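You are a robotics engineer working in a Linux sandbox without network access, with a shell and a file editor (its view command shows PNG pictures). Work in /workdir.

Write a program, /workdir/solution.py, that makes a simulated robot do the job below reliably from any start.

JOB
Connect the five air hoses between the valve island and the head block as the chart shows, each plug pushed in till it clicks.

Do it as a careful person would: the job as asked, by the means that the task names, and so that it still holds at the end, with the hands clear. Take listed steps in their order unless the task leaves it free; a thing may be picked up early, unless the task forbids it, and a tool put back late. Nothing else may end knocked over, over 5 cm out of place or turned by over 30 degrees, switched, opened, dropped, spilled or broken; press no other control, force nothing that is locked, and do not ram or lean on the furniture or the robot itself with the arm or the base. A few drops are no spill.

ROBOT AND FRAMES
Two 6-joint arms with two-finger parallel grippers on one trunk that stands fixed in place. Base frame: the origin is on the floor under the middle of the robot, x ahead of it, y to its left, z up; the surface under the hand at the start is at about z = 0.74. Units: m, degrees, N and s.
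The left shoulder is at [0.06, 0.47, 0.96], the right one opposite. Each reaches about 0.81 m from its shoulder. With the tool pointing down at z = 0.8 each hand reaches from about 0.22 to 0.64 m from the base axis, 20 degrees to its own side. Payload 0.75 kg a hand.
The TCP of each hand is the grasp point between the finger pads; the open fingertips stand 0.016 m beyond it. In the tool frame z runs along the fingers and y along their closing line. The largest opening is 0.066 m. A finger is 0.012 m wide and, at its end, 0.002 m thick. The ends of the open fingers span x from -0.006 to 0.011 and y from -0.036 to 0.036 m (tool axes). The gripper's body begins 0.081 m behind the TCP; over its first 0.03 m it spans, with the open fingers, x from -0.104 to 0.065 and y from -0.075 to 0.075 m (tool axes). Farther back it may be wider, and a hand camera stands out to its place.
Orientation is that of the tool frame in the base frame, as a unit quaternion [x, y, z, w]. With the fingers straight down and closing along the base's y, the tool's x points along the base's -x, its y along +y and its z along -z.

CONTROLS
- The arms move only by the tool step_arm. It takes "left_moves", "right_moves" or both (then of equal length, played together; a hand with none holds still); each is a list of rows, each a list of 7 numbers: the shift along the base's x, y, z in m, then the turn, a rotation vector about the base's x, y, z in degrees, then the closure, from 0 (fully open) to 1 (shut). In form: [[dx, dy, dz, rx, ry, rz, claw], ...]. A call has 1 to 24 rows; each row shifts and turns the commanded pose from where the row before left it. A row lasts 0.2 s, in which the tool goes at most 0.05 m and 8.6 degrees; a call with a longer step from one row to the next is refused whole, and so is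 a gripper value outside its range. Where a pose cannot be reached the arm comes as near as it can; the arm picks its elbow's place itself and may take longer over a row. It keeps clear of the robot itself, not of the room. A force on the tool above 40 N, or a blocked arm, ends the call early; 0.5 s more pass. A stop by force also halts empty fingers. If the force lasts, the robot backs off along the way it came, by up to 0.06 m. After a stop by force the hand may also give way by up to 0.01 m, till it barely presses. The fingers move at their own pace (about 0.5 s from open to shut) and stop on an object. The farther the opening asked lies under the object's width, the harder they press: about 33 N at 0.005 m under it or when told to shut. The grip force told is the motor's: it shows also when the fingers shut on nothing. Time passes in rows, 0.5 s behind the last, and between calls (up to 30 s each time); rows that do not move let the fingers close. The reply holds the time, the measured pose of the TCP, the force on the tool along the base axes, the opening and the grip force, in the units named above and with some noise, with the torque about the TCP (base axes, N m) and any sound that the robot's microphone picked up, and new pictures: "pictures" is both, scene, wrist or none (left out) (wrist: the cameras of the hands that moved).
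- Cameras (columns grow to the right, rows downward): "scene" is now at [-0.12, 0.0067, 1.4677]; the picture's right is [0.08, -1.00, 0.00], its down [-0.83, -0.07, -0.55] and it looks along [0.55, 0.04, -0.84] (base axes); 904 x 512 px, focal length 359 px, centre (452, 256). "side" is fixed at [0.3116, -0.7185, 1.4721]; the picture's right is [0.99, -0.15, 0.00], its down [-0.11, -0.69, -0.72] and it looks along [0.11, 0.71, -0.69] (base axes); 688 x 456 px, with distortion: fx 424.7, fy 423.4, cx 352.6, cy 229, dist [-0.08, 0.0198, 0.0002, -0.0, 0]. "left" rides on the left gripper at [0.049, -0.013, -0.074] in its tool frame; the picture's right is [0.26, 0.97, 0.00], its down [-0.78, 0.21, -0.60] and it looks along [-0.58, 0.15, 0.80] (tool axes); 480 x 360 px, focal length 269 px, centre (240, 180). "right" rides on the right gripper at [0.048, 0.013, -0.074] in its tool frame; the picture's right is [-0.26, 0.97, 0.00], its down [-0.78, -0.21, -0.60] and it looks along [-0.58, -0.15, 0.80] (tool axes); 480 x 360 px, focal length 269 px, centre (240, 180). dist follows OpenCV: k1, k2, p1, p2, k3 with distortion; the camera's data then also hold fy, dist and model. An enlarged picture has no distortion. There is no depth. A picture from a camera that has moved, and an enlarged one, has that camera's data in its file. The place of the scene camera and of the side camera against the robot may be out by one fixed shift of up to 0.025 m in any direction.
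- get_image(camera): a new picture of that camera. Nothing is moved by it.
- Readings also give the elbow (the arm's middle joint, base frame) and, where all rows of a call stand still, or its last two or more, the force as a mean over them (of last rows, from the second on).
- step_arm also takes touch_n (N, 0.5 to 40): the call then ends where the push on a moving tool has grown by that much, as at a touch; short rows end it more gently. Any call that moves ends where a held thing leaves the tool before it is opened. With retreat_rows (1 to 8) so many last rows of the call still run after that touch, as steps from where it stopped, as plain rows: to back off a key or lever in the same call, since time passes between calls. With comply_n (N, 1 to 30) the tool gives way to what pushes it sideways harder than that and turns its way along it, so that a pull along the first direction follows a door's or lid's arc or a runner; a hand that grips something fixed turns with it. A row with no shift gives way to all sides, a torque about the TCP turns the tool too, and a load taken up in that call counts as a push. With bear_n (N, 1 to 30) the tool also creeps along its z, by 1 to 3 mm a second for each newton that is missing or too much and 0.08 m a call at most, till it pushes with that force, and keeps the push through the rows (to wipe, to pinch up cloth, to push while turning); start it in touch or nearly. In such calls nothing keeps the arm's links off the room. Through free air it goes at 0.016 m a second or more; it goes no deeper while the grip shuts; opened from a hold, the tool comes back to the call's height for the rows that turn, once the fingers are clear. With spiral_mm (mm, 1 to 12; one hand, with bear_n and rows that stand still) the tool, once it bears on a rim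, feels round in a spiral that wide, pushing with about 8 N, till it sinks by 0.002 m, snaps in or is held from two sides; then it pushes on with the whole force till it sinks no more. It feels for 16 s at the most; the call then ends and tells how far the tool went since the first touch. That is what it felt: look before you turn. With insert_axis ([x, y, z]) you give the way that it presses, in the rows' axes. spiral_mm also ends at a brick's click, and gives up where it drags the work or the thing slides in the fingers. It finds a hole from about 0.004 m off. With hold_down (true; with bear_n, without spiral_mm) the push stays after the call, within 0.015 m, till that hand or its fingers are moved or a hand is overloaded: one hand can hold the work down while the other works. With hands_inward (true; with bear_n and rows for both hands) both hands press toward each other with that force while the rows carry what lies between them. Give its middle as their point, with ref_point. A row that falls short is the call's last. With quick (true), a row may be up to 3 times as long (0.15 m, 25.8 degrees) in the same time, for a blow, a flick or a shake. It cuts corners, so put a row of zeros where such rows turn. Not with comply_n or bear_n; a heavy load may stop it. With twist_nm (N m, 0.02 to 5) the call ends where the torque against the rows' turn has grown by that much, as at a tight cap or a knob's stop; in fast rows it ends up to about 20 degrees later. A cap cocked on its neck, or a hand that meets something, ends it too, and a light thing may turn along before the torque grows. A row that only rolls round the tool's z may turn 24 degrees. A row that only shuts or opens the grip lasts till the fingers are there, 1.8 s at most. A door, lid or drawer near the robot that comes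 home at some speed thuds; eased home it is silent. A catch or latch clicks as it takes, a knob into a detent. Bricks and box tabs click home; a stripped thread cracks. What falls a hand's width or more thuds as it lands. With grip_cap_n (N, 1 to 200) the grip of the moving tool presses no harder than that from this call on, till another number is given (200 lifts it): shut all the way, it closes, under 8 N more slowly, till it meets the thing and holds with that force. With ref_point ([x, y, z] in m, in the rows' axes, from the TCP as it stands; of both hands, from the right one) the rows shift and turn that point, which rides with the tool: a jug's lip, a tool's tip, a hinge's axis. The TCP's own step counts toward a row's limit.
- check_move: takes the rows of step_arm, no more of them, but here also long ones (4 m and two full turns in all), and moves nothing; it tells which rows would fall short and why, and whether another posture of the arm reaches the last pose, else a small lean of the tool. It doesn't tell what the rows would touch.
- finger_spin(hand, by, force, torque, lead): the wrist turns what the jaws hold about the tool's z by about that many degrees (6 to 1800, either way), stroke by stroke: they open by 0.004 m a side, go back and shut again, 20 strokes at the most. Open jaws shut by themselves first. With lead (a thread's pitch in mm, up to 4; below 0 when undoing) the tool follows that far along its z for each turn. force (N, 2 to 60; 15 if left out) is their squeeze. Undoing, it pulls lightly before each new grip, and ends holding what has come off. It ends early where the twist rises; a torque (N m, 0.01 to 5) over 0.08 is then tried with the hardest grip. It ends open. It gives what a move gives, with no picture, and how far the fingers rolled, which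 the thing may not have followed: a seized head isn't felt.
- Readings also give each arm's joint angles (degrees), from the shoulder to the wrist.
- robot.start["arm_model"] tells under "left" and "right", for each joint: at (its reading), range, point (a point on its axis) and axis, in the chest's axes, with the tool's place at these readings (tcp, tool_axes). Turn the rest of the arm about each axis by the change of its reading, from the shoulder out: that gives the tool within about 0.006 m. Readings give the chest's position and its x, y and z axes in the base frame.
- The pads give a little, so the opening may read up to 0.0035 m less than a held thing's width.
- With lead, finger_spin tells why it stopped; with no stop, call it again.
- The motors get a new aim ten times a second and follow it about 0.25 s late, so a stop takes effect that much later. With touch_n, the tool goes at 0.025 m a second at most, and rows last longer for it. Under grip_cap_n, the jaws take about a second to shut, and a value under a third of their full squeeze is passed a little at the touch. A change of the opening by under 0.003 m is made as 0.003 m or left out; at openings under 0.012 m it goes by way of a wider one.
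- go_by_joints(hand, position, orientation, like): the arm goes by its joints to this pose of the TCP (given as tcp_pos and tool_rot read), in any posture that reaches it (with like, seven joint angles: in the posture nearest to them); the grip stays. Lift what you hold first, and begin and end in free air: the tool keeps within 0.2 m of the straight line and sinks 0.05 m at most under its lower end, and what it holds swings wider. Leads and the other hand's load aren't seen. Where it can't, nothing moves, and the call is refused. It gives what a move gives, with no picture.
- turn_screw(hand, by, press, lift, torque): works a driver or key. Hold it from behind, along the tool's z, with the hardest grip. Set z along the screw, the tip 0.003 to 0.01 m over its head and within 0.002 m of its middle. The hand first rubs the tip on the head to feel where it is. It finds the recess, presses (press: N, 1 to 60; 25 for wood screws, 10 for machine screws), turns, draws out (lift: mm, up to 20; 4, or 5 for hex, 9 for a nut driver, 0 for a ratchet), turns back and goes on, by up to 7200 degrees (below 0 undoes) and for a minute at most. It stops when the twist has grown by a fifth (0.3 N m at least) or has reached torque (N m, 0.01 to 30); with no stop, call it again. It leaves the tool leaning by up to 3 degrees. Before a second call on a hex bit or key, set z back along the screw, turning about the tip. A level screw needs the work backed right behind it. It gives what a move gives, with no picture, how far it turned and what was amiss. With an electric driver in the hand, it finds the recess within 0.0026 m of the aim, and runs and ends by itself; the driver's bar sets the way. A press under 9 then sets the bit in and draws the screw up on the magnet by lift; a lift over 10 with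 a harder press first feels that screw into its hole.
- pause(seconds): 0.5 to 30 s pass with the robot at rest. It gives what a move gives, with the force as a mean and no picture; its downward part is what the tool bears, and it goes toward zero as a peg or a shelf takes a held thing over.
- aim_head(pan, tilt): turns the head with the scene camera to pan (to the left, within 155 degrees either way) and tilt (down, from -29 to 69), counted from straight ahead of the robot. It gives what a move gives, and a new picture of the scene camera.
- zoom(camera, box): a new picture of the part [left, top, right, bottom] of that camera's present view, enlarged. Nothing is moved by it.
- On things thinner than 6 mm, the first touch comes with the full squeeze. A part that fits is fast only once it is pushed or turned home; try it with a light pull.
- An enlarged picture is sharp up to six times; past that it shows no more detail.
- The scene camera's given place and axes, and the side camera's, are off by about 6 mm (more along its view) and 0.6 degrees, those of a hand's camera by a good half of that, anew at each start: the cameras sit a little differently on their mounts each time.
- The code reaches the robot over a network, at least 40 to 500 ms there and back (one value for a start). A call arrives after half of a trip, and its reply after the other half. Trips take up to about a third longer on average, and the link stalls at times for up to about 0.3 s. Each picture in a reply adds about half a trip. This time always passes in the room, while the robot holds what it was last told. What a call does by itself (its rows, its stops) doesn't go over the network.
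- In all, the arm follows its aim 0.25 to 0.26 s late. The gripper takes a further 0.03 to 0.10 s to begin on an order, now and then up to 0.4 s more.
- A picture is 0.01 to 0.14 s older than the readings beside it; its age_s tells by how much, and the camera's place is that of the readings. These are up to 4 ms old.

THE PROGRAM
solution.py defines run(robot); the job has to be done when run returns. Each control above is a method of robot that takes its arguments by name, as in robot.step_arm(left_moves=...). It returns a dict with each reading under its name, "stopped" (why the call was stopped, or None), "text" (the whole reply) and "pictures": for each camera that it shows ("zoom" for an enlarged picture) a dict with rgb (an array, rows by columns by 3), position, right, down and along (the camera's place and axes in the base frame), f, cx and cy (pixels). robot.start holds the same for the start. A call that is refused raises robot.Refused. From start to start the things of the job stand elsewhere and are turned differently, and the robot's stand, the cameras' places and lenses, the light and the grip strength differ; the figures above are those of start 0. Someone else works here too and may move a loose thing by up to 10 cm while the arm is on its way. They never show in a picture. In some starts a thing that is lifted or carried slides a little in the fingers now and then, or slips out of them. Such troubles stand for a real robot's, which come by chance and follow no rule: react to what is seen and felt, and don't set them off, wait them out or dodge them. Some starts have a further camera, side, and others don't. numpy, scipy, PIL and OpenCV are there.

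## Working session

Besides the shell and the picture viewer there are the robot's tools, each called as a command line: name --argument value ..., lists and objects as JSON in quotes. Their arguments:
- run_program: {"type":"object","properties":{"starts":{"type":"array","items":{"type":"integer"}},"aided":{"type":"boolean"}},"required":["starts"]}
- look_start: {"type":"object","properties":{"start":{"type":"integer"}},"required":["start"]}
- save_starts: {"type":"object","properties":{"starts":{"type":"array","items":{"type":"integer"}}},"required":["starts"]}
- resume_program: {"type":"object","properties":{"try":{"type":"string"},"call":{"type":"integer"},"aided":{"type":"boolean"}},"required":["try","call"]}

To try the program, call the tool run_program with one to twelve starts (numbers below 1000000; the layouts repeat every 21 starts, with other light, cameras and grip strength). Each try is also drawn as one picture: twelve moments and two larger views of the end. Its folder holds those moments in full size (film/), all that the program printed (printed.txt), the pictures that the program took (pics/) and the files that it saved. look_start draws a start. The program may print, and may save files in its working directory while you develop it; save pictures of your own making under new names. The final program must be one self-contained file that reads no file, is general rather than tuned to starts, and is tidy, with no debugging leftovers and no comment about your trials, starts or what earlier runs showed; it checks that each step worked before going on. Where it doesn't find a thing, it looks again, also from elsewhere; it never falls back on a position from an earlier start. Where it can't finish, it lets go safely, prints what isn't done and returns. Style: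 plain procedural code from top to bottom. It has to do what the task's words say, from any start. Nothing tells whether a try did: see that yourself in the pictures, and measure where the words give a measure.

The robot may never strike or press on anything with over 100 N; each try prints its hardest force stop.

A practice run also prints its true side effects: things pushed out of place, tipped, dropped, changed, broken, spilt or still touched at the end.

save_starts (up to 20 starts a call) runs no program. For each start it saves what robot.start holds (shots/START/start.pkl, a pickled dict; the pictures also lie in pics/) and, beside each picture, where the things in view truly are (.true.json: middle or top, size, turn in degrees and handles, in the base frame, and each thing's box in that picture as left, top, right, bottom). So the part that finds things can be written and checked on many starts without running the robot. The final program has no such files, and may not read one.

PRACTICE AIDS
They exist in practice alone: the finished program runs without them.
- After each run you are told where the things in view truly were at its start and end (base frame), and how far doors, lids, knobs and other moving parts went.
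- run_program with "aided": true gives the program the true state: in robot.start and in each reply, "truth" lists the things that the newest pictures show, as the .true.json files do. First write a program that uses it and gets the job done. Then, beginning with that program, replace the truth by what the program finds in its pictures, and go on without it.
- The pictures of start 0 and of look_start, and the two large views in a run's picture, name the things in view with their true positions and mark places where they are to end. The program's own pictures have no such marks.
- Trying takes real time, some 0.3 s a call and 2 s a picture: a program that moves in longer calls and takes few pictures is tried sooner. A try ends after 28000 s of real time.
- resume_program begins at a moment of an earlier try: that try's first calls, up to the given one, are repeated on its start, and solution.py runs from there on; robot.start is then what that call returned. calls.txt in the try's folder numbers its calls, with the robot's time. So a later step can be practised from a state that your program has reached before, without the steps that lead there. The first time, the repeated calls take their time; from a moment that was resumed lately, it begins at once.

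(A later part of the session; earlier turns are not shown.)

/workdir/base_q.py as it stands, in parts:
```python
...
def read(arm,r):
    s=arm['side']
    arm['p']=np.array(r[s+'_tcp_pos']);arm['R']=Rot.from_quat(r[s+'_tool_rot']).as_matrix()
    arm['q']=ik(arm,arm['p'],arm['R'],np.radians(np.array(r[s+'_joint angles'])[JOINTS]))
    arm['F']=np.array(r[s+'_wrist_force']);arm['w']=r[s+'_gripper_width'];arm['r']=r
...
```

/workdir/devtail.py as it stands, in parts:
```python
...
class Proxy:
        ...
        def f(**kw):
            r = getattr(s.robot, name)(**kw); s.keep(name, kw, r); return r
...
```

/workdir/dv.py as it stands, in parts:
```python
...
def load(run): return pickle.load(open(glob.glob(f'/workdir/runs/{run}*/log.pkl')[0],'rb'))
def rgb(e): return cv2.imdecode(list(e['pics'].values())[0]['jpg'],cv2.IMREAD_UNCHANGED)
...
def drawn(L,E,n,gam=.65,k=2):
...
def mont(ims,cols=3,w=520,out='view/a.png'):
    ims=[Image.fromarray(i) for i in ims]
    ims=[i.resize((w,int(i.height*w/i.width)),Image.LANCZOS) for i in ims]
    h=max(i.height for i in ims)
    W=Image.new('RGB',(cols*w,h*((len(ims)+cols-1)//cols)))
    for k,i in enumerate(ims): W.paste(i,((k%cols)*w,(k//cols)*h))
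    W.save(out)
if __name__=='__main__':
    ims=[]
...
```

```bash
cd /workdir; cat >> dv.py <<'E'
def calls(L,E,lo,hi,side):
    for e in L[lo:hi+1]:
        n=e['n'];kw=e['call'][1]
        if side+'_moves' not in kw: print(n,e['call'][0],kw.get('camera','')); continue
        mv=[ev for ev in E if ev['kind']=='move' and ev['n']==n]
        print(n,len(kw[side+'_moves']),'rows',np.array(e[side+'_tcp_pos']),np.round(e[side+'_joint angles']).astype(int),e[side+'_wrist_force'],'STOP' if e['stopped'] else '',*(('goal',mv[0]['p'],'sag',np.degrees(mv[0]['sag']).round(1)) if mv else ()))
E
python3 - <<'E'
import re
s=open('dv.py').read()
i=s.index("if __name__");j=s.index("def calls")
open('dv.py','w').write(s[:i]+s[j:]+s[i:j])
E
python3 - <<'E'
from dv import *
L,E=load('013_start43');calls(L,E,392,403,'right')
L,E=load('013_start45');calls(L,E,360,370,'right')
E
```

```text
392 step_arm 
393 step_arm 
394 zoom scene
395 2 rows [ 0.223 -0.298  0.786] [ 47   2   0 158 -71   1 130] [0.4, 1.2, 0.1] 
396 20 rows [ 0.223 -0.299  0.786] [ 48   2   0 158 -71   1 130] [2.7, 0.5, -1.0]  goal [ 0.223 -0.298  0.87 ] sag [ -318.1   155.8 -1159.5  1317.6  1304.7 -1454.4]
397 21 rows [ 0.223 -0.299  0.786] [ 48   2   0 158 -71   1 130] [2.9, -0.2, -1.0]  goal [ 0.265 -0.108  0.87 ] sag [ -318.1   133.1 -1164.6  1383.5  1331.7 -1520.8]
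398 17 rows [ 0.222 -0.298  0.786] [ 48   2   0 158 -71   2 132] [0.9, -1.5, -1.3]  goal [ 0.265 -0.108  0.851] sag [ -300.8   163.5 -1240.6  1441.3  1416.1 -1487.7]
399 get_image right
400 14 rows [ 0.222 -0.297  0.787] [ 48   2   0 158 -72   1 132] [2.5, 0.9, -0.9]  goal [ 0.222 -0.298  0.87 ] sag [ -284.1   195.5 -1315.5  1506.6  1497.4 -1463.2]
401 24 rows [ 0.222 -0.296  0.787] [ 48   2   0 158 -71   1 132] [2.0, 1.9, -0.5] 
402 10 rows [ 0.257 -0.315  0.761] [ 12  24   0 160 -53 -44  80] [-2.9, -3.9, 4.7] STOP
403 zoom scene
360 zoom scene
361 2 rows [ 0.269 -0.142  1.078] [ 57  25   0  55   2 126 100] [-0.1, -0.2, 0.8] 
362 20 rows [ 0.262 -0.14   1.076] [ 57  25   0  56   4 126 100] [4.3, 4.5, 1.8]  goal [ 0.427 -0.268  0.87 ] sag [ -56.1  -88.1  -99.4 -183.   -20.2  170.4]
363 19 rows [ 0.259 -0.137  1.076] [ 57  25   0  56   6 126 100] [-0.1, 0.6, -0.4]  goal [ 0.427 -0.268  0.851] sag [ -73.7  -90.4  -55.9 -211.9  -81.9  181.2]
364 get_image right
365 24 rows [ 0.355 -0.13   0.829] [ 27  39   0 126 118  71  42] [0.9, 1.6, 1.7] STOP
366 zoom scene
367 step_arm 
368 step_arm 
369 get_image left
370 step_arm 
```

```bash
cd /workdir; python3 - <<'E'
from dv import *
for s in range(42,50):
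    L,E=load('013_start%d'%s)
    for side in ('left','right'):
        M=[ev for ev in E if ev['kind']=='move' and ev['side']==side]
        sag=np.degrees([m['sag'] for m in M]);miss=np.degrees([m['miss'] for m in M])
        big=[m['n'] for m,x in zip(M,miss) if abs(x).max()>5]
        print(s,side,len(M),'max sag',abs(sag).max(0).round(1),'big miss at',big[:6])
E
```

```text
42 left 202 max sag [ 1.  25.  52.7  1.5 25.2  7.2] big miss at [153, 154, 155, 157, 208]
42 right 130 max sag [1.1 0.8 2.1 1.4 2.  1.5] big miss at []
43 left 284 max sag [0.7 1.8 2.2 1.3 1.8 1.3] big miss at []
43 right 117 max sag [ 318.1  275.5 1320.6 1570.1 1524.3 1527.2] big miss at [27, 205, 207, 209, 212, 214]
44 left 190 max sag [2033.2  969.9 1778.5 1894.2 1492.4 2596.2] big miss at [295, 297, 300, 303, 304, 306]
44 right 165 max sag [0.9 1.  2.7 1.3 1.6 1.2] big miss at []
45 left 145 max sag [1.  1.5 4.7 1.4 2.4 1.5] big miss at []
45 right 140 max sag [ 132.5  497.7  827.3 2309.3  237.  1997.5] big miss at [60, 61, 64, 65, 89, 221]
46 left 204 max sag [0.9 1.3 3.4 1.5 2.  1.6] big miss at []
46 right 116 max sag [1.2 1.1 2.6 1.7 2.4 1.6] big miss at []
47 left 222 max sag [ 1.3 16.9 34.8  1.6 16.4  5.8] big miss at [94, 95, 96, 98, 99, 303]
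47 right 164 max sag [1.2 1.  2.8 1.7 1.7 1.8] big miss at []
48 left 258 max sag [0.9 1.7 4.4 1.7 3.9 1.6] big miss at []
48 right 114 max sag [1.  0.6 2.8 1.7 1.9 1.8] big miss at []
49 left 180 max sag [1.5 6.6 9.6 3.8 7.8 7. ] big miss at [354, 357, 358, 398, 402, 405]
49 right 134 max sag [1.  0.7 2.1 1.5 1.9 1.3] big miss at []
```

```bash
cd /workdir; python3 - <<'E'
from dv import *
L,E=load('013_start42');calls(L,E,148,158,'left');print()
L,E=load('013_start43');calls(L,E,25,29,'right');calls(L,E,200,214,'right');print()
L,E=load('013_start44');calls(L,E,290,303,'left');print()
L,E=load('013_start45');calls(L,E,57,65,'right');calls(L,E,87,89,'right');calls(L,E,219,222,'right');print()
print(L[0]['arm_model']['left']['range'])
E
```

```text
148 zoom left
149 5 rows [0.489 0.002 0.796] [ 55  59   0  48 -28  58  65] [-7.4, 9.9, 1.1]  goal [0.489 0.002 0.794] sag [-0.   0.5 -2.9  0.4  1.4 -0.4]
150 zoom left
151 5 rows [0.456 0.005 0.79 ] [ 56  57   0  52 -24  61  66] [4.9, -5.6, -2.4]  goal [0.456 0.003 0.793] sag [-0.   0.9 -3.3  0.5  1.6 -0.5]
152 5 rows [0.455 0.003 0.87 ] [ 56  52   0  48 -22  70  62] [-0.5, 0.3, -3.2]  goal [0.456 0.005 0.87 ] sag [ 0.1  0.6 -3.4  0.5  1.5 -0.1]
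153 15 rows [0.435 0.072 0.875] [ 52  67   0  16 -18 112 128] [-2.8, 4.3, 1.2]  goal [0.448 0.06  0.87 ] sag [-0.   0.4 -3.2  0.3  1.6 -0.4]
154 5 rows [0.433 0.077 0.783] [ 52  65   0  38 -16  92 133] [5.3, -5.6, -1.3]  goal [0.448 0.06  0.79 ] sag [-0.4  3.8 -8.8  0.8  3.2 -1.2]
155 7 rows [0.402 0.111 0.771] [ 52  52   0  65 -15  77 138] [0.2, 0.8, 1.4]  goal [0.448 0.06  0.762] sag [ -0.5  25.  -52.7  -0.7  25.2  -7.2]
156 2 rows [0.402 0.111 0.771] [ 52  52   0  65 -15  77 138] [0.0, -0.8, 2.0] 
157 7 rows [0.436 0.068 0.892] [ 52  66   0  14 -16 113 128] [-3.3, 2.3, 0.4]  goal [0.402 0.111 0.87 ] sag [ -0.5  25.  -52.7  -0.7  25.2  -7.2]
158 15 rows [0.344 0.468 1.013] [ -1 -14   0 114   2  79  -1] [0.1, -0.3, -3.7]  goal [0.33 0.47 1.  ] sag [-0.5  1.6 -3.1  1.2  0.4 -0.1]

25 15 rows [ 0.428 -0.047  0.892] [ 57  33   0  80 -29  50  63] [-3.9, -6.5, 0.2]  goal [ 0.432 -0.046  0.905] sag [ 0.6  0.7  0.7 -1.2 -1.1  1.1]
26 zoom right
27 6 rows [0.465 0.03  0.79 ] [ 57  67   0  33 -21  68  64] [-7.5, -11.8, 0.9]  goal [0.467 0.034 0.793] sag [ 0.1  0.2 -1.2  0.   0.6  0.4]
28 zoom right
29 4 rows [ 0.47  -0.004  0.791] [ 54  59   0  48 -20  62  64] [7.4, 11.8, -3.7]  goal [ 0.467 -0.008  0.795] sag [ 0.1  2.6 -6.6  0.5  3.5 -0.9]
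200 4 rows [ 0.448 -0.135  0.758] [ 48  57   0  59 -19  79 132] [0.6, 2.7, 6.4]  goal [ 0.447 -0.136  0.756] sag [-0.6 -0.1 -1.1  1.3 -0.2 -0.4]
201 2 rows [ 0.449 -0.135  0.758] [ 48  57   0  59 -20  79 132] [0.8, 3.1, 6.3] 
202 6 rows [ 0.45  -0.135  0.805] [ 48  53   0  57 -19  84 130] [0.1, 0.3, -3.2]  goal [ 0.449 -0.135  0.808] sag [-0.6 -0.1 -1.1  1.3 -0.2 -0.4]
203 zoom right
204 4 rows [ 0.451 -0.133  0.87 ] [ 48  49   0  53 -19  92 127] [2.1, 3.5, -4.0]  goal [ 0.45  -0.135  0.87 ] sag [-0.6 -0.9 -0.1  1.2 -0.7 -0.1]
205 14 rows [0.459 0.032 0.868] [ 57  64   0  23 -18  81  61] [3.9, 4.3, -0.1]  goal [0.455 0.034 0.87 ] sag [-0.6 -1.6  1.2  1.2 -1.3  0.1]
206 5 rows [0.455 0.033 0.792] [ 58  69   0  28 -19  73  65] [-5.9, -10.9, 2.6]  goal [0.455 0.034 0.792] sag [ 0.1  2.4 -7.1  0.4  3.9 -0.8]
207 7 rows [0.472 0.032 0.8  ] [ 56  70   0  25 -19  73  62] [5.5, 6.6, -0.4]  goal [0.477 0.034 0.792] sag [ 0.2  1.9 -6.1 -0.   2.8 -0.5]
208 zoom right
209 6 rows [0.488 0.034 0.8  ] [ 56  71   0  24 -24  70  63] [-7.8, -10.6, 2.1]  goal [0.488 0.034 0.792] sag [ 0.1 -3.2  5.2 -0.3 -2.6  1.2]
210 zoom right
211 4 rows [0.463 0.034 0.785] [ 57  71   0  25 -19  73  63] [-2.6, -5.1, -1.7]  goal [0.463 0.034 0.792] sag [ 0.2  4.4 -9.4  0.3  4.  -1.6]
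212 5 rows [0.468 0.026 0.775] [ 56  70   0  28 -19  70  61] [7.6, 12.1, -2.7]  goal [0.477 0.034 0.792] sag [ 0.2  3.9 -9.   0.3  4.2 -1.6]
213 zoom right
214 6 rows [0.477 0.02  0.796] [ 55  66   0  32 -18  69  60] [-1.3, -1.2, -3.6]  goal [0.49  0.034 0.792] sag [  0.    5.8 -14.8   0.5   7.5  -2.5]

290 5 rows [0.456 0.013 0.793] [ 54  55   0  55 -16  59  61] [0.0, 0.5, 2.0]  goal [0.456 0.012 0.792] sag [-0.1  0.4 -2.5  0.3  1.6 -0.3]
291 7 rows [0.477 0.013 0.79 ] [ 52  58   0  49 -16  61  58] [-8.1, 10.3, 1.7]  goal [0.478 0.012 0.792] sag [-0.2  0.5 -2.3  0.3  1.1 -0.2]
292 zoom left
293 4 rows [0.457 0.012 0.787] [ 54  56   0  54 -16  59  61] [9.1, -10.7, -4.0]  goal [0.456 0.012 0.792] sag [-0.2  0.6 -2.8  0.4  1.5 -0.3]
294 5 rows [0.457 0.011 0.868] [ 54  50   0  50 -15  69  58] [1.4, -1.0, -3.1]  goal [0.457 0.012 0.87 ] sag [-0.1  0.3 -2.6  0.3  1.6 -0.3]
295 15 rows [0.409 0.058 0.863] [ 55  65   0  22 -15 110 133] [-7.0, 10.5, 0.0]  goal [0.448 0.012 0.87 ] sag [-0.1  0.1 -2.6  0.1  1.7 -0.2]
296 5 rows [0.416 0.048 0.803] [ 55  70   0  24 -15 101 135] [-9.3, 14.5, 4.8]  goal [0.448 0.012 0.789] sag [-0.2 -0.1 -2.   0.5  0.7  0. ]
297 11 rows [0.414 0.053 0.772] [ 55  70   0  30 -14  96 136] [-9.8, 13.4, 3.3]  goal [0.448 0.012 0.76 ] sag [-0.4  0.5 -0.1  1.  -1.4  0.1]
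298 2 rows [0.413 0.053 0.767] [ 55  70   0  30 -14  96 136] [3.1, -5.4, 0.3] 
299 6 rows [0.412 0.056 0.873] [ 55  68   0  13 -16 114 130] [1.2, -1.1, -1.8]  goal [0.413 0.053 0.87 ] sag [-0.4  0.5 -0.1  1.  -1.4  0.1]
300 16 rows [0.318 0.474 1.038] [ -2 -14   0 109   1  92  -1] [-1.3, -0.8, -2.5]  goal [0.33 0.47 1.  ] sag [-0.6 -1.6  4.3  2.1 -4.4  1.3]
301 zoom scene
302 2 rows [0.319 0.475 1.04 ] [ -2 -14   0 109   1  92  -1] [-0.4, -1.3, -2.9] 
303 22 rows [0.087 0.353 0.887] [ 62  -2   0 141   9  83 124] [2.4, -4.1, -0.8]  goal [0.355 0.054 0.87 ] sag [   1.   101.8 -200.4 -178.8   77.4 -177.5]

57 zoom right
58 4 rows [ 0.461 -0.082  0.787] [ 49  47   0  72 -18  53  62] [6.7, 8.1, -2.7]  goal [ 0.462 -0.082  0.79 ] sag [ 0.1  0.6 -2.6 -0.   1.6  0. ]
59 5 rows [ 0.461 -0.081  0.868] [ 49  40   0  68 -16  64  59] [0.5, 1.5, -4.0]  goal [ 0.461 -0.082  0.87 ] sag [ 0.1  0.3 -2.5  0.1  1.6 -0.1]
60 14 rows [ 0.433 -0.072  0.871] [ 53  64   0  22 -18 109 130] [-2.3, -4.3, 0.6]  goal [ 0.448 -0.058  0.87 ] sag [ 0.1 -0.1 -1.9 -0.3  1.1  0. ]
61 5 rows [ 0.439 -0.067  0.791] [ 53  71   0  25 -17 100 132] [1.6, 1.9, 1.4]  goal [ 0.448 -0.058  0.789] sag [ -0.1   4.7 -11.2  -0.6   5.2  -1.6]
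62 7 rows [ 0.438 -0.07   0.775] [ 52  70   0  28 -16  96 133] [-7.1, -10.8, 1.5]  goal [ 0.448 -0.058  0.761] sag [ -0.5  11.  -23.5   0.   11.2  -3.6]
63 2 rows [ 0.439 -0.07   0.774] [ 52  70   0  28 -16  96 133] [-2.3, -2.0, 1.3] 
64 6 rows [ 0.412 -0.1    0.869] [ 52  49   0  52 -15  94 134] [7.8, 9.5, -0.9]  goal [ 0.439 -0.07   0.87 ] sag [ -0.5  11.  -23.5   0.   11.2  -3.6]
65 19 rows [ 0.521 -0.462  1.161] [  2  35   0  17  -2 126  -6] [7.1, 1.0, 2.3]  goal [ 0.33 -0.47  1.  ] sag [ -0.3  40.2 -81.2  -3.8  38.3 -12. ]
87 zoom scene
88 2 rows [ 0.518 -0.461  1.165] [  2  34   0  18  -2 126  -6] [2.6, -0.5, -0.1] 
89 15 rows [ 0.425 -0.272  0.863] [ 39  24   0  99 -24  65 112] [-2.8, -3.4, 1.0]  goal [ 0.468 -0.243  0.87 ] sag [ -2.1  -9.8  20.1  -1.7 -10.8  -6.4]
219 zoom scene
220 2 rows [ 0.324 -0.458  1.002] [  2 -17   0 120   2  77   3] [0.6, 1.0, -1.4] 
221 16 rows [ 0.447 -0.041  0.858] [ 51  38   0  74 -11  49  25] [-4.9, -6.5, 0.0]  goal [ 0.414 -0.029  0.87 ] sag [-4.5  0.5  2.2 -1.5 -2.8 -7.8]
222 4 rows [ 0.413 -0.031  0.848] [ 54  36   0  80 -12  44  31] [5.3, 6.9, -2.4]  goal [ 0.414 -0.029  0.851] sag [-0.9 -3.2  6.7 -2.6 -4.2 -2. ]

[[-175.0, 175.0], [-104.0, 70.0], [0.0, 0.0], [2.0, 178.0], [-175.0, 175.0], [-105.0, 126.0], [-175.0, 175.0]]
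```

```bash
cd /workdir; cat >> sc.py <<'E'
from dv import *
# scene pictures of a run: sc.py run n1 n2 ... (none: all table pictures)
L,E=load(sys.argv[1])
ns=[int(a) for a in sys.argv[2:]] or [e['n'] for e in L if e['call'][0]=='zoom' and e['call'][1]['camera']=='scene'][2:]
ims=[]
for n in ns:
    im=(255*(rgb(L[n])/255.)**.7).astype('uint8')
    if im.shape[1]>600: im=np.ascontiguousarray(im[30:400,60:860])
    cv2.putText(im,str(n),(5,35),0,1.2,(255,0,255),2); ims.append(im)
c=2 if len(ims)<=6 else 3
mont(ims,c,1600//c if c==2 else 600)
E
python3 sc.py 013_start45 39 66 87 109 147 192 219 245 283; awk '$1>=219 && $1<=246' runs/013_start45/trace.txt | grep -v truth| cut -c1-200
```

```text
 219  448.5 ends red/v 0.343,0.183 s1.00 c3.1 | blue/v 0.453,0.213 s1.00 c3.1 | blue/h 0.448,-0.010 s0.98 c2.5 | yellow/v 0.231,0.247 s1.00 c4.8 | yellow/h 0.222,-0.273 s0.70 c4.8 | green/v 0.391,0.20
 220  456.7 grasp right blue [ 0.448 -0.01   0.747] 30 [ 0. 22.  0.] 0.024014519534361182
 223  463.0  lying 1.38 [ 0.45  -0.016  0.733] [  6.061   2.989 -14.271] [-5.522  1.592  0.144]
 225  466.6  lying 1.38 [ 0.453 -0.015  0.738] [-5.792  0.369  4.954] [-6.585 -0.205  0.159]
 227  470.0  lying 1.32 [ 0.451 -0.015  0.743] [-1.279 -0.211  5.204] [-9.28   2.241  0.397]
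 230  476.6  closed 0.0125 [ 6.272 -0.    13.669]
 232  478.8  held 1.25 [ 6.657 -0.152 11.3  ] [22.295 -1.41 ] 0.0125
 232  478.8  lay down [ 0.448 -0.028  0.786]
 242  509.0 HEARD heard: thud
 242  509.0 blue head 2
 245  512.4 ends red/v 0.343,0.181 s1.00 c0.6 | green/v 0.391,0.205 s1.00 c2.2 | green/h 0.451,-0.306 s0.98 c3.8 | black/v 0.299,0.181 s0.97 c-0.8 |
 246  518.6 grasp left black [0.299 0.181 0.747] 84 [ 0. 22.  0.] 0.02789911114813521
```

View /workdir/view/a.png

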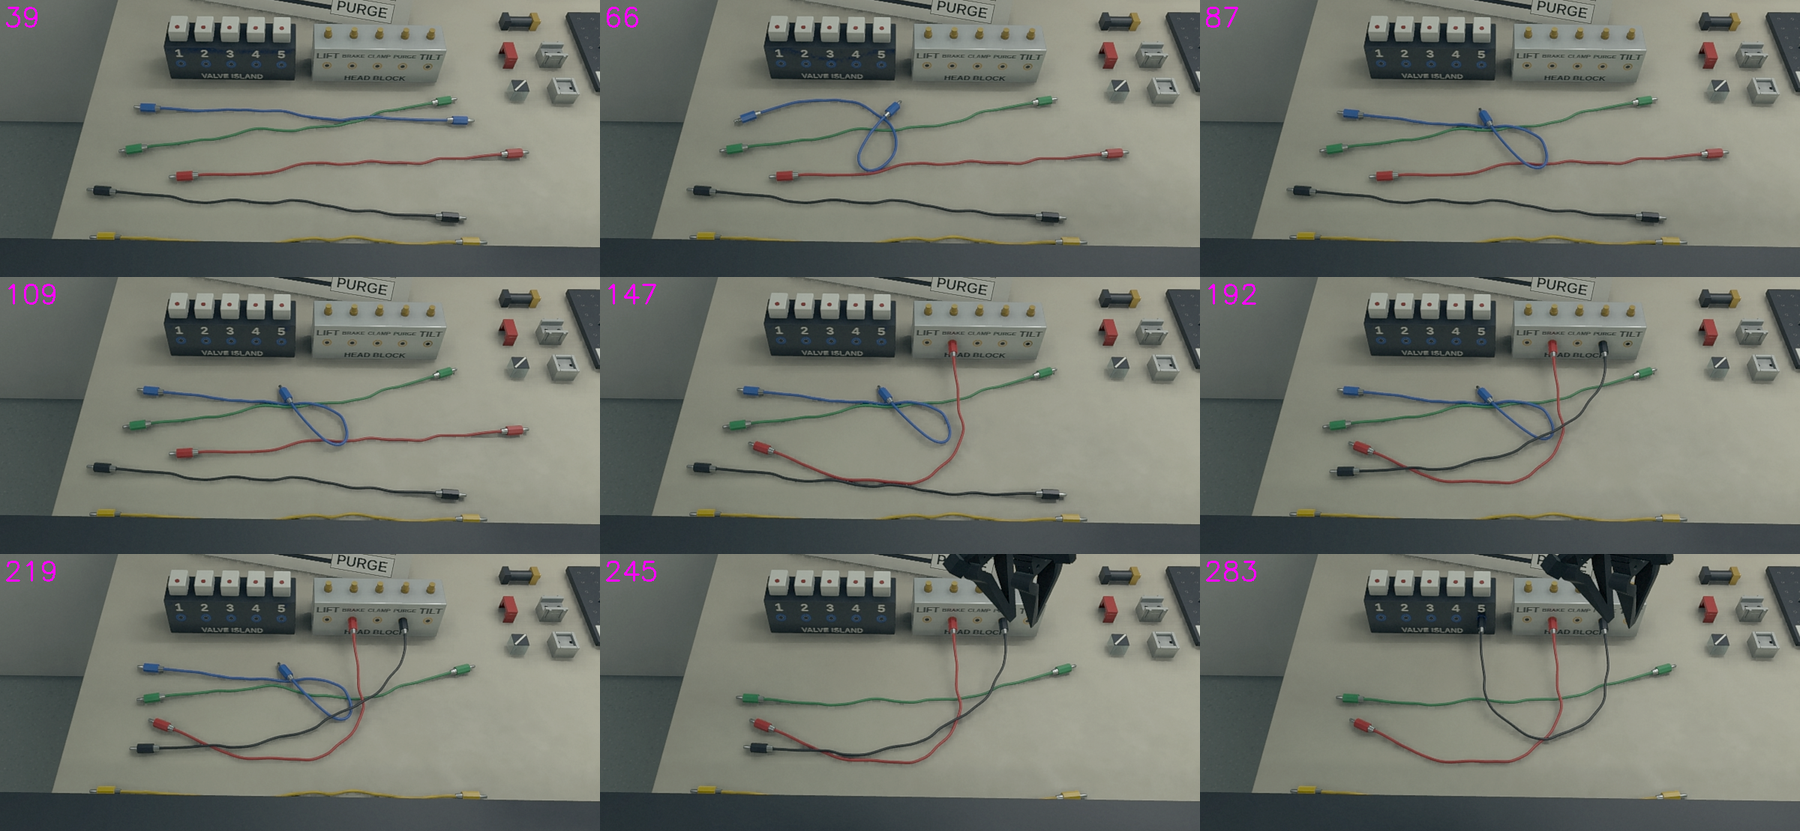

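```bash
cd /workdir; awk '$1>=99 && $1<=152' runs/013_start43/trace.txt | grep -E "held|ring|lined|truth black|press" | cut -c1-170 | head -24; python3 dv.py 013_start43 110-126
```

```text
 112  175.3  held 1.48 [ 3.251  0.163 11.421] [23.369 -0.458] 0.0129
 117  185.0  ring 0.36 0.88 [ 0.487 -0.143 -0.226] [-0.15  -1.695 -1.823]
 117  185.0  held 1.21 [ 4.069  0.546 12.838] [28.999  1.357] 0.0129
 119  187.3  ring 0.28 0.71 [ 0.232  0.94  -0.051] [-0.15  -1.764 -1.865]
 119  187.3  held 1.05 [ 4.746  0.846 13.1  ] [31.667  2.578] 0.0129
 119  187.3  lined [-15.791   0.6    -1.963] 3.0099504743391896
 122  190.9  ring 0.3 0.81 [0.942 0.384 0.426] [-0.151 -1.691 -1.842]
 122  190.9  held 1.05 [ 3.775  0.601 12.895] [28.16   1.451] 0.0129
 124  193.0  ring 0.26 0.66 [-0.963 -0.585 -0.426] [-0.15  -1.729 -1.856]
 124  193.0  held 1.12 [ 5.012  0.847 12.912] [32.223  2.627] 0.0129
 124  193.0  lined [-17.315   1.392  -1.353] 4.3215391032604655
 127  196.6  ring 0.27 0.8 [1.045 0.774 0.626] [-0.152 -1.661 -1.88 ]
 127  196.6  held 1.01 [ 3.531  0.678 13.456] [28.399  1.409] 0.0129
 129  198.7  ring 0.25 0.65 [-0.816 -0.892 -0.378] [-0.152 -1.66  -1.864]
 129  198.7  held 1.12 [ 4.227  0.765 13.133] [30.084  1.933] 0.0129
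 129  198.7  lined [-17.001   0.327   0.676] 1.7430860097116407
 136  208.6   press 2 [ 0.749 -1.385 -1.413] [-5.7, 2.0, 1.0] 
 137  209.8   press 4 [ 0.872 -1.505 -1.466] [-6.1, 0.1, 2.1] 
 138  211.0   press 7 [ 0.972 -1.705 -1.466] [-12.0, -0.4, 1.6] 
 139  212.2   press 0 [ 0.673 -1.065 -1.564] [1.8, -1.7, -0.8] 
 143  217.1  ring 0.31 0.82 [0.319 0.292 0.189] [-0.152 -1.618 -1.864]
 143  217.1  held 0.97 [ 4.865  0.553 16.422] [38.351  0.618] 0.0129
```

View /workdir/view/a.png

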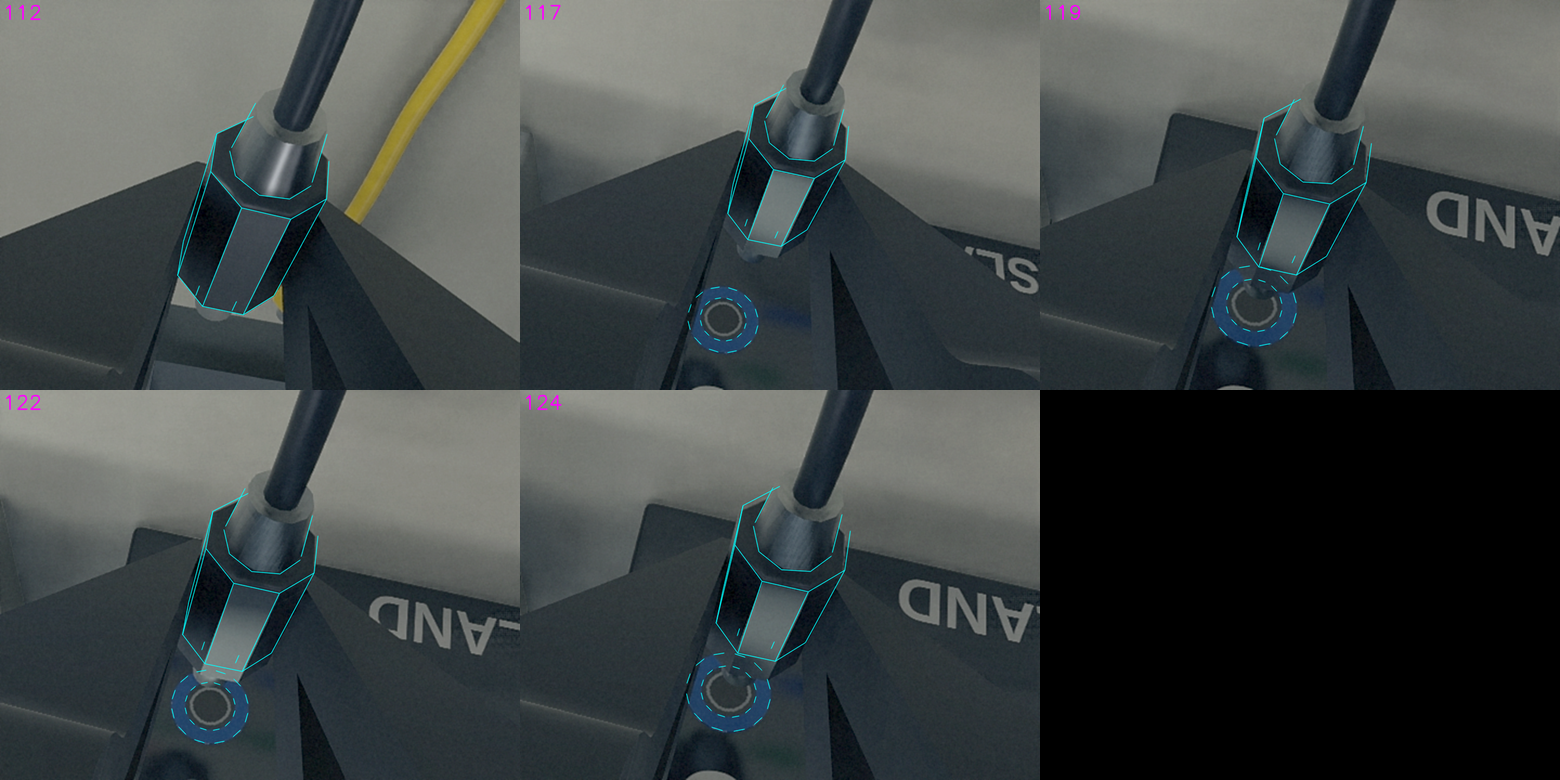

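```bash
cd /workdir; python3 - <<'E'
from dv import *
ims=[]
for run,lo,hi in (('013_start47',127,150),('013_start47',176,198),('013_start45',39,60),('013_start48',309,332),('013_start42',525,540),('013_start42',281,298)):
    L,E=load(run)
    ns=[ev['n'] for ev in E if ev['kind']=='fit' and ev['name']=='plug_outline' and lo<=ev['n']<=hi][2:]
    ns=ns[1:3] if len(ns)>2 else ns
    print(run,ns)
    ims+=[drawn(L,E,n) for n in ns]
mont(ims,4,440)
E
```

```text
013_start47 [140, 145]
013_start47 [189, 194]
013_start45 [52, 57]
013_start48 [322, 327]
013_start42 [533, 538]
013_start42 [289, 294]
```

View /workdir/view/a.png

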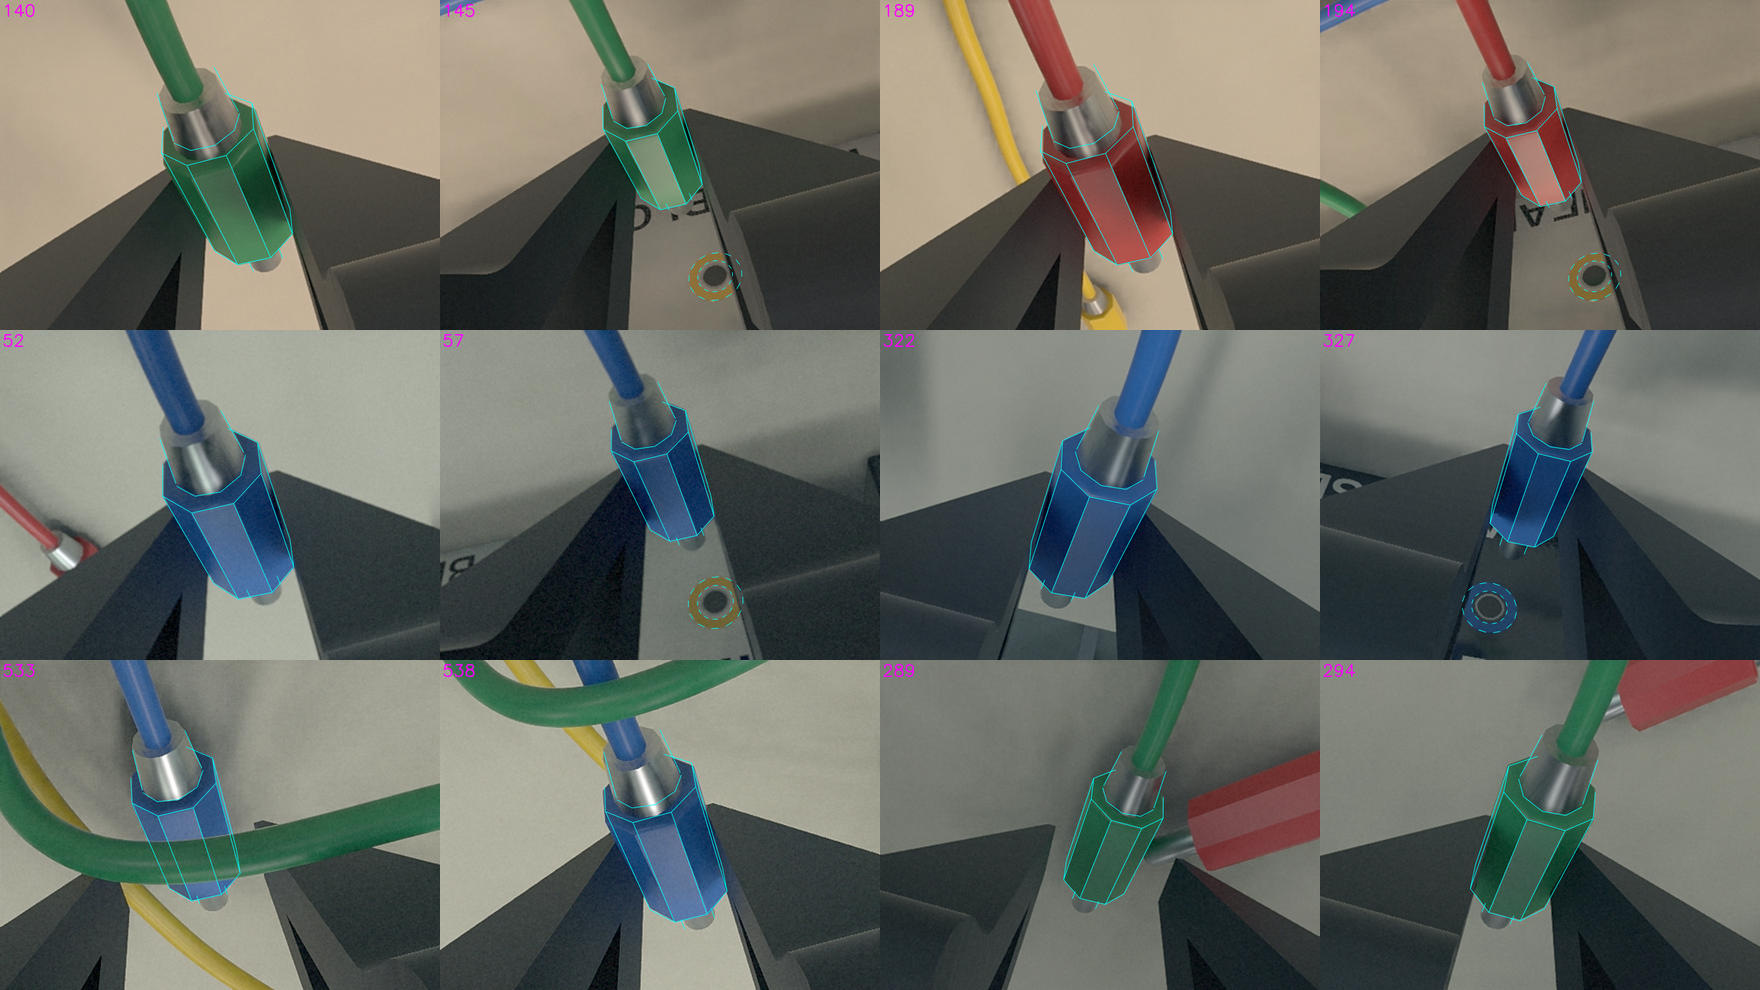

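```bash
cd /workdir; python3 - <<'E'
from dv import *
import re
for s in range(42,50):
    L,E=load('013_start%d'%s)
    T=open(glob.glob('runs/013_start%d/trace.txt'%s)[0]).read().split('\n')
    out=[]
    for i,l in enumerate(T):
        w=l.split()
        if len(w)>2 and w[2]=='grasp': g=w[3][0]+w[4][:3];lean=re.findall(r'-?\d+\.',l.split('[')[2])[2] if 'None' not in l else ''
        if len(w)>2 and w[2]=='closed':
            n=int(w[0]);z=float(re.findall(r'-?\d+\.?\d*',l.split('[')[1])[2])
            h=[x for x in T[i+1:i+4] if ' held ' in x]
            if not h: continue
            hz=float(re.findall(r'-?\d+\.?\d*',h[0].split('[')[1])[2])
            mv=[ev for ev in E if ev['kind']=='move' and ev['n']==n-1][0]
            side=mv['side'];f=L[n-1][side+'_wrist_force']
            out.append('%d %s l%s %.1f>%.1f dz%.1f f%.0f'%(n,g,lean[:-1],z,hz,1000*(mv['got'][0][2]-mv['p'][2]),f[2]))
    print(s,' | '.join(out))
E
```

```text
42 50 rgre l6 13.9>14.4 dz2.9 f7 | 88 rred l0 12.8>11.4 dz2.3 f8 | 126 lbla l0 12.9>11.9 dz2.1 f11 | 176 lbla l0 11.1>11.3 dz1.2 f3 | 227 lyel l12 13.9>14.7 dz2.4 f10 | 265 ryel l-12 14.3>15.3 dz2.3 f10 | 292 lgre l0 17.3>18.5 dz8.7 f17 | 313 ryel l0 12.9>11.3 dz2.0 f8 | 380 lred l0 15.4>16.0 dz5.8 f11 | 401 lgre l0 14.7>12.9 dz4.8 f9 | 439 lred l0 15.7>15.7 dz5.0 f9 | 460 lred l0 15.7>13.4 dz5.2 f11 | 498 lblu l0 12.5>11.6 dz2.2 f4 | 536 rblu l0 14.9>17.4 dz5.0 f9 | 557 rblu l0 11.6>12.0 dz1.2 f6
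43 50 rblu l12 15.3>16.6 dz3.1 f8 | 71 rred l0 13.1>12.0 dz2.6 f10 | 110 lbla l0 12.8>11.4 dz2.4 f11 | 163 rgre l0 13.5>11.3 dz2.7 f9 | 201 rblu l0 12.9>11.5 dz2.9 f6 | 258 lblu l0 13.2>11.8 dz2.6 f7 | 297 lred l0 12.4>12.1 dz2.1 f6 | 336 lbla l0 12.7>13.9 dz2.7 f5 | 378 lbla l0 12.2>13.6 dz2.3 f7 | 414 lbla l0 12.4>12.3 dz2.4 f6 | 441 lyel l6 13.8>12.1 dz2.3 f12 | 480 lbla l0 12.7>11.7 dz2.3 f4 | 523 lgre l0 12.7>11.1 dz2.7 f9 | 581 lbla l0 12.8>10.8 dz2.6 f9 | 618 lbla l0 12.8>10.4 dz2.6 f8 | 662 lbla l0 12.5>10.0 dz2.5 f7 | 691 lbla l0 12.7>11.5 dz2.6 f8
44 50 rblu l0 13.0>11.5 dz2.4 f11 | 88 lblu l0 13.3>12.0 dz2.6 f2 | 127 lbla l0 12.8>15.9 dz2.2 f10 | 148 rbla l-6 13.7>16.7 dz2.6 f14 | 169 rgre l0 13.0>10.6 dz2.2 f9 | 207 ryel l0 12.2>11.4 dz2.0 f12 | 246 lgre l0 13.2>12.2 dz2.7 f6 | 285 lbla l0 12.4>11.2 dz2.3 f8 | 389 rred l0 12.9>12.0 dz1.9 f9 | 428 rred l0 12.9>10.3 dz2.0 f12 | 449 rbla l0 13.8>13.4 dz3.6 f14 | 488 rred l0 12.8>11.5 dz2.0 f10
45 50 rblu l0 14.6>12.0 dz3.9 f11 | 77 lblu l-12 15.9>16.5 dz3.5 f9 | 120 rred l0 13.5>12.4 dz3.2 f10 | 158 rbla l-6 12.8>13.5 dz2.1 f6 | 209 rgre l12 17.5>23.2 dz7.2 f21 | 230 rblu l0 13.7>11.3 dz5.0 f7 | 256 lbla l0 13.1>12.8 dz3.0 f8 | 294 lred l0 13.5>12.1 dz3.2 f11 | 333 lgre l0 14.1>13.0 dz2.8 f9 | 407 lyel l0 12.9>11.9 dz2.4 f10
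46 50 rblu l0 12.8>11.2 dz2.4 f7 | 88 rgre l12 14.3>14.7 dz2.5 f8 | 126 lgre l0 12.4>11.3 dz2.1 f6 | 170 rred l0 12.7>10.7 dz2.4 f10 | 208 rbla l0 12.9>11.6 dz1.9 f8 | 254 lblu l0 14.5>14.2 dz3.9 f12 | 294 lred l0 11.9>10.8 dz1.7 f7 | 335 lyel l12 13.8>13.9 dz2.1 f5 | 395 ryel l-12 14.3>13.3 dz2.6 f10
47 61 lbla l0 12.4>11.1 dz1.7 f7 | 117 rblu l12 14.8>15.2 dz2.6 f8 | 138 rgre l0 12.5>12.6 dz2.3 f10 | 187 rred l0 13.0>12.3 dz2.2 f7 | 226 rblu l0 13.0>11.7 dz2.1 f6 | 265 lbla l0 11.0>10.9 dz0.7 f6 | 368 lred l0 12.0>10.4 dz1.7 f5 | 406 lblu l0 12.4>10.7 dz2.0 f8 | 444 ryel l0 13.2>11.0 dz2.4 f13 | 483 lyel l0 11.5>11.5 dz1.6 f2 | 556 rbla l0 12.6>11.4 dz1.9 f11
48 50 rblu l12 13.6>13.7 dz2.3 f8 | 88 lbla l0 12.4>11.0 dz2.6 f11 | 127 rbla l0 11.7>11.5 dz1.4 f8 | 165 rred l0 13.0>12.4 dz2.4 f7 | 203 rgre l0 12.3>11.0 dz1.7 f4 | 242 ryel l0 11.4>11.0 dz1.3 f11 | 281 lgre l0 12.7>12.2 dz2.3 f5 | 320 lblu l-6 13.2>11.6 dz2.0 f7 | 416 lblu l0 12.4>11.4 dz2.1 f5 | 454 lyel l6 12.6>12.1 dz1.6 f6 | 512 lred l0 12.1>16.6 dz2.7 f8 | 628 lred l0 18.5>14.4 dz10.8 f24 | 665 lred l0 12.2>11.9 dz2.2 f3
49 50 rblu l12 13.9>14.7 dz2.8 f8 | 89 rred l0 12.8>14.2 dz2.2 f7 | 135 rgre l0 13.0>11.4 dz2.5 f9 | 194 ryel l-6 13.1>12.8 dz2.2 f8 | 244 lbla l-12 21.5>18.2 dz9.2 f14 | 265 lgre l-12 16.4>14.9 dz4.5 f8 | 305 lyel l0 13.1>12.0 dz3.2 f7 | 343 lbla l0 13.3>12.0 dz3.1 f5 | 370 lred l0 13.2>12.3 dz3.2 f8 | 414 lblu l0 13.1>12.1 dz2.9 f9 | 526 rbla l0 13.4>11.4 dz2.3 f14
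```

```bash
cd /workdir; python3 sc.py 013_start42 159 209 216 281 340 369 428 449 525 546; grep -E "ends" runs/013_start42/trace.txt | awk '$1==159||$1==209||$1==216||$1==366||$1==525||$1>=580' | cut -c1-330; tail -3 runs/013_start42/trace.txt | cut -c1-200
```

```text
 159  284.7 ends red/v 0.371,0.143 s1.00 c20.0 | blue/v 0.543,0.269 s1.00 c15.1 | blue/h 0.527,0.192 s0.48 c1.8 | yellow/v 0.246,0.284 s1.00 c3.5 | green/v 0.514,-0.161 s0.43 c0.9 | black/v 0.412,0.118 s0.76 c2.9 | black/h 0.310,-0.276 s0.47 c8.0 |
 209  389.7 ends red/v 0.371,0.145 s1.00 c18.1 | blue/v 0.543,0.269 s1.00 c4.9 | blue/h 0.527,0.192 s0.50 c3.8 | yellow/v 0.246,0.284 s1.00 c3.5 | green/v 0.388,0.165 s1.00 c3.7 | black/h 0.307,-0.275 s0.50 c-0.8 |
 216  408.5 ends red/v 0.371,0.145 s1.00 c18.1 | blue/v 0.543,0.269 s1.00 c4.9 | blue/h 0.527,0.192 s0.50 c3.8 | yellow/v 0.246,0.284 s1.00 c3.5 | green/v 0.388,0.165 s1.00 c3.7 |
 366  696.1 ends red/v 0.370,0.150 s1.00 c10.5 | blue/v 0.422,0.254 s1.00 c4.9 | blue/h 0.506,0.143 s0.44 c4.0 | green/v 0.407,0.201 s1.00 c4.8 |
 525  993.4 ends blue/h 0.427,-0.202 s0.59 c5.4 |
 578 1087.4   press 16 [12.736 -0.544 -0.757] [-26.2, -7.5, -1.0] ['heard: snap']
 579 1088.9   press 0 [12.382 -0.244 -0.452] [-7.0, -6.9, -3.4] 
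 581 1092.0 DONE blue head 4
```

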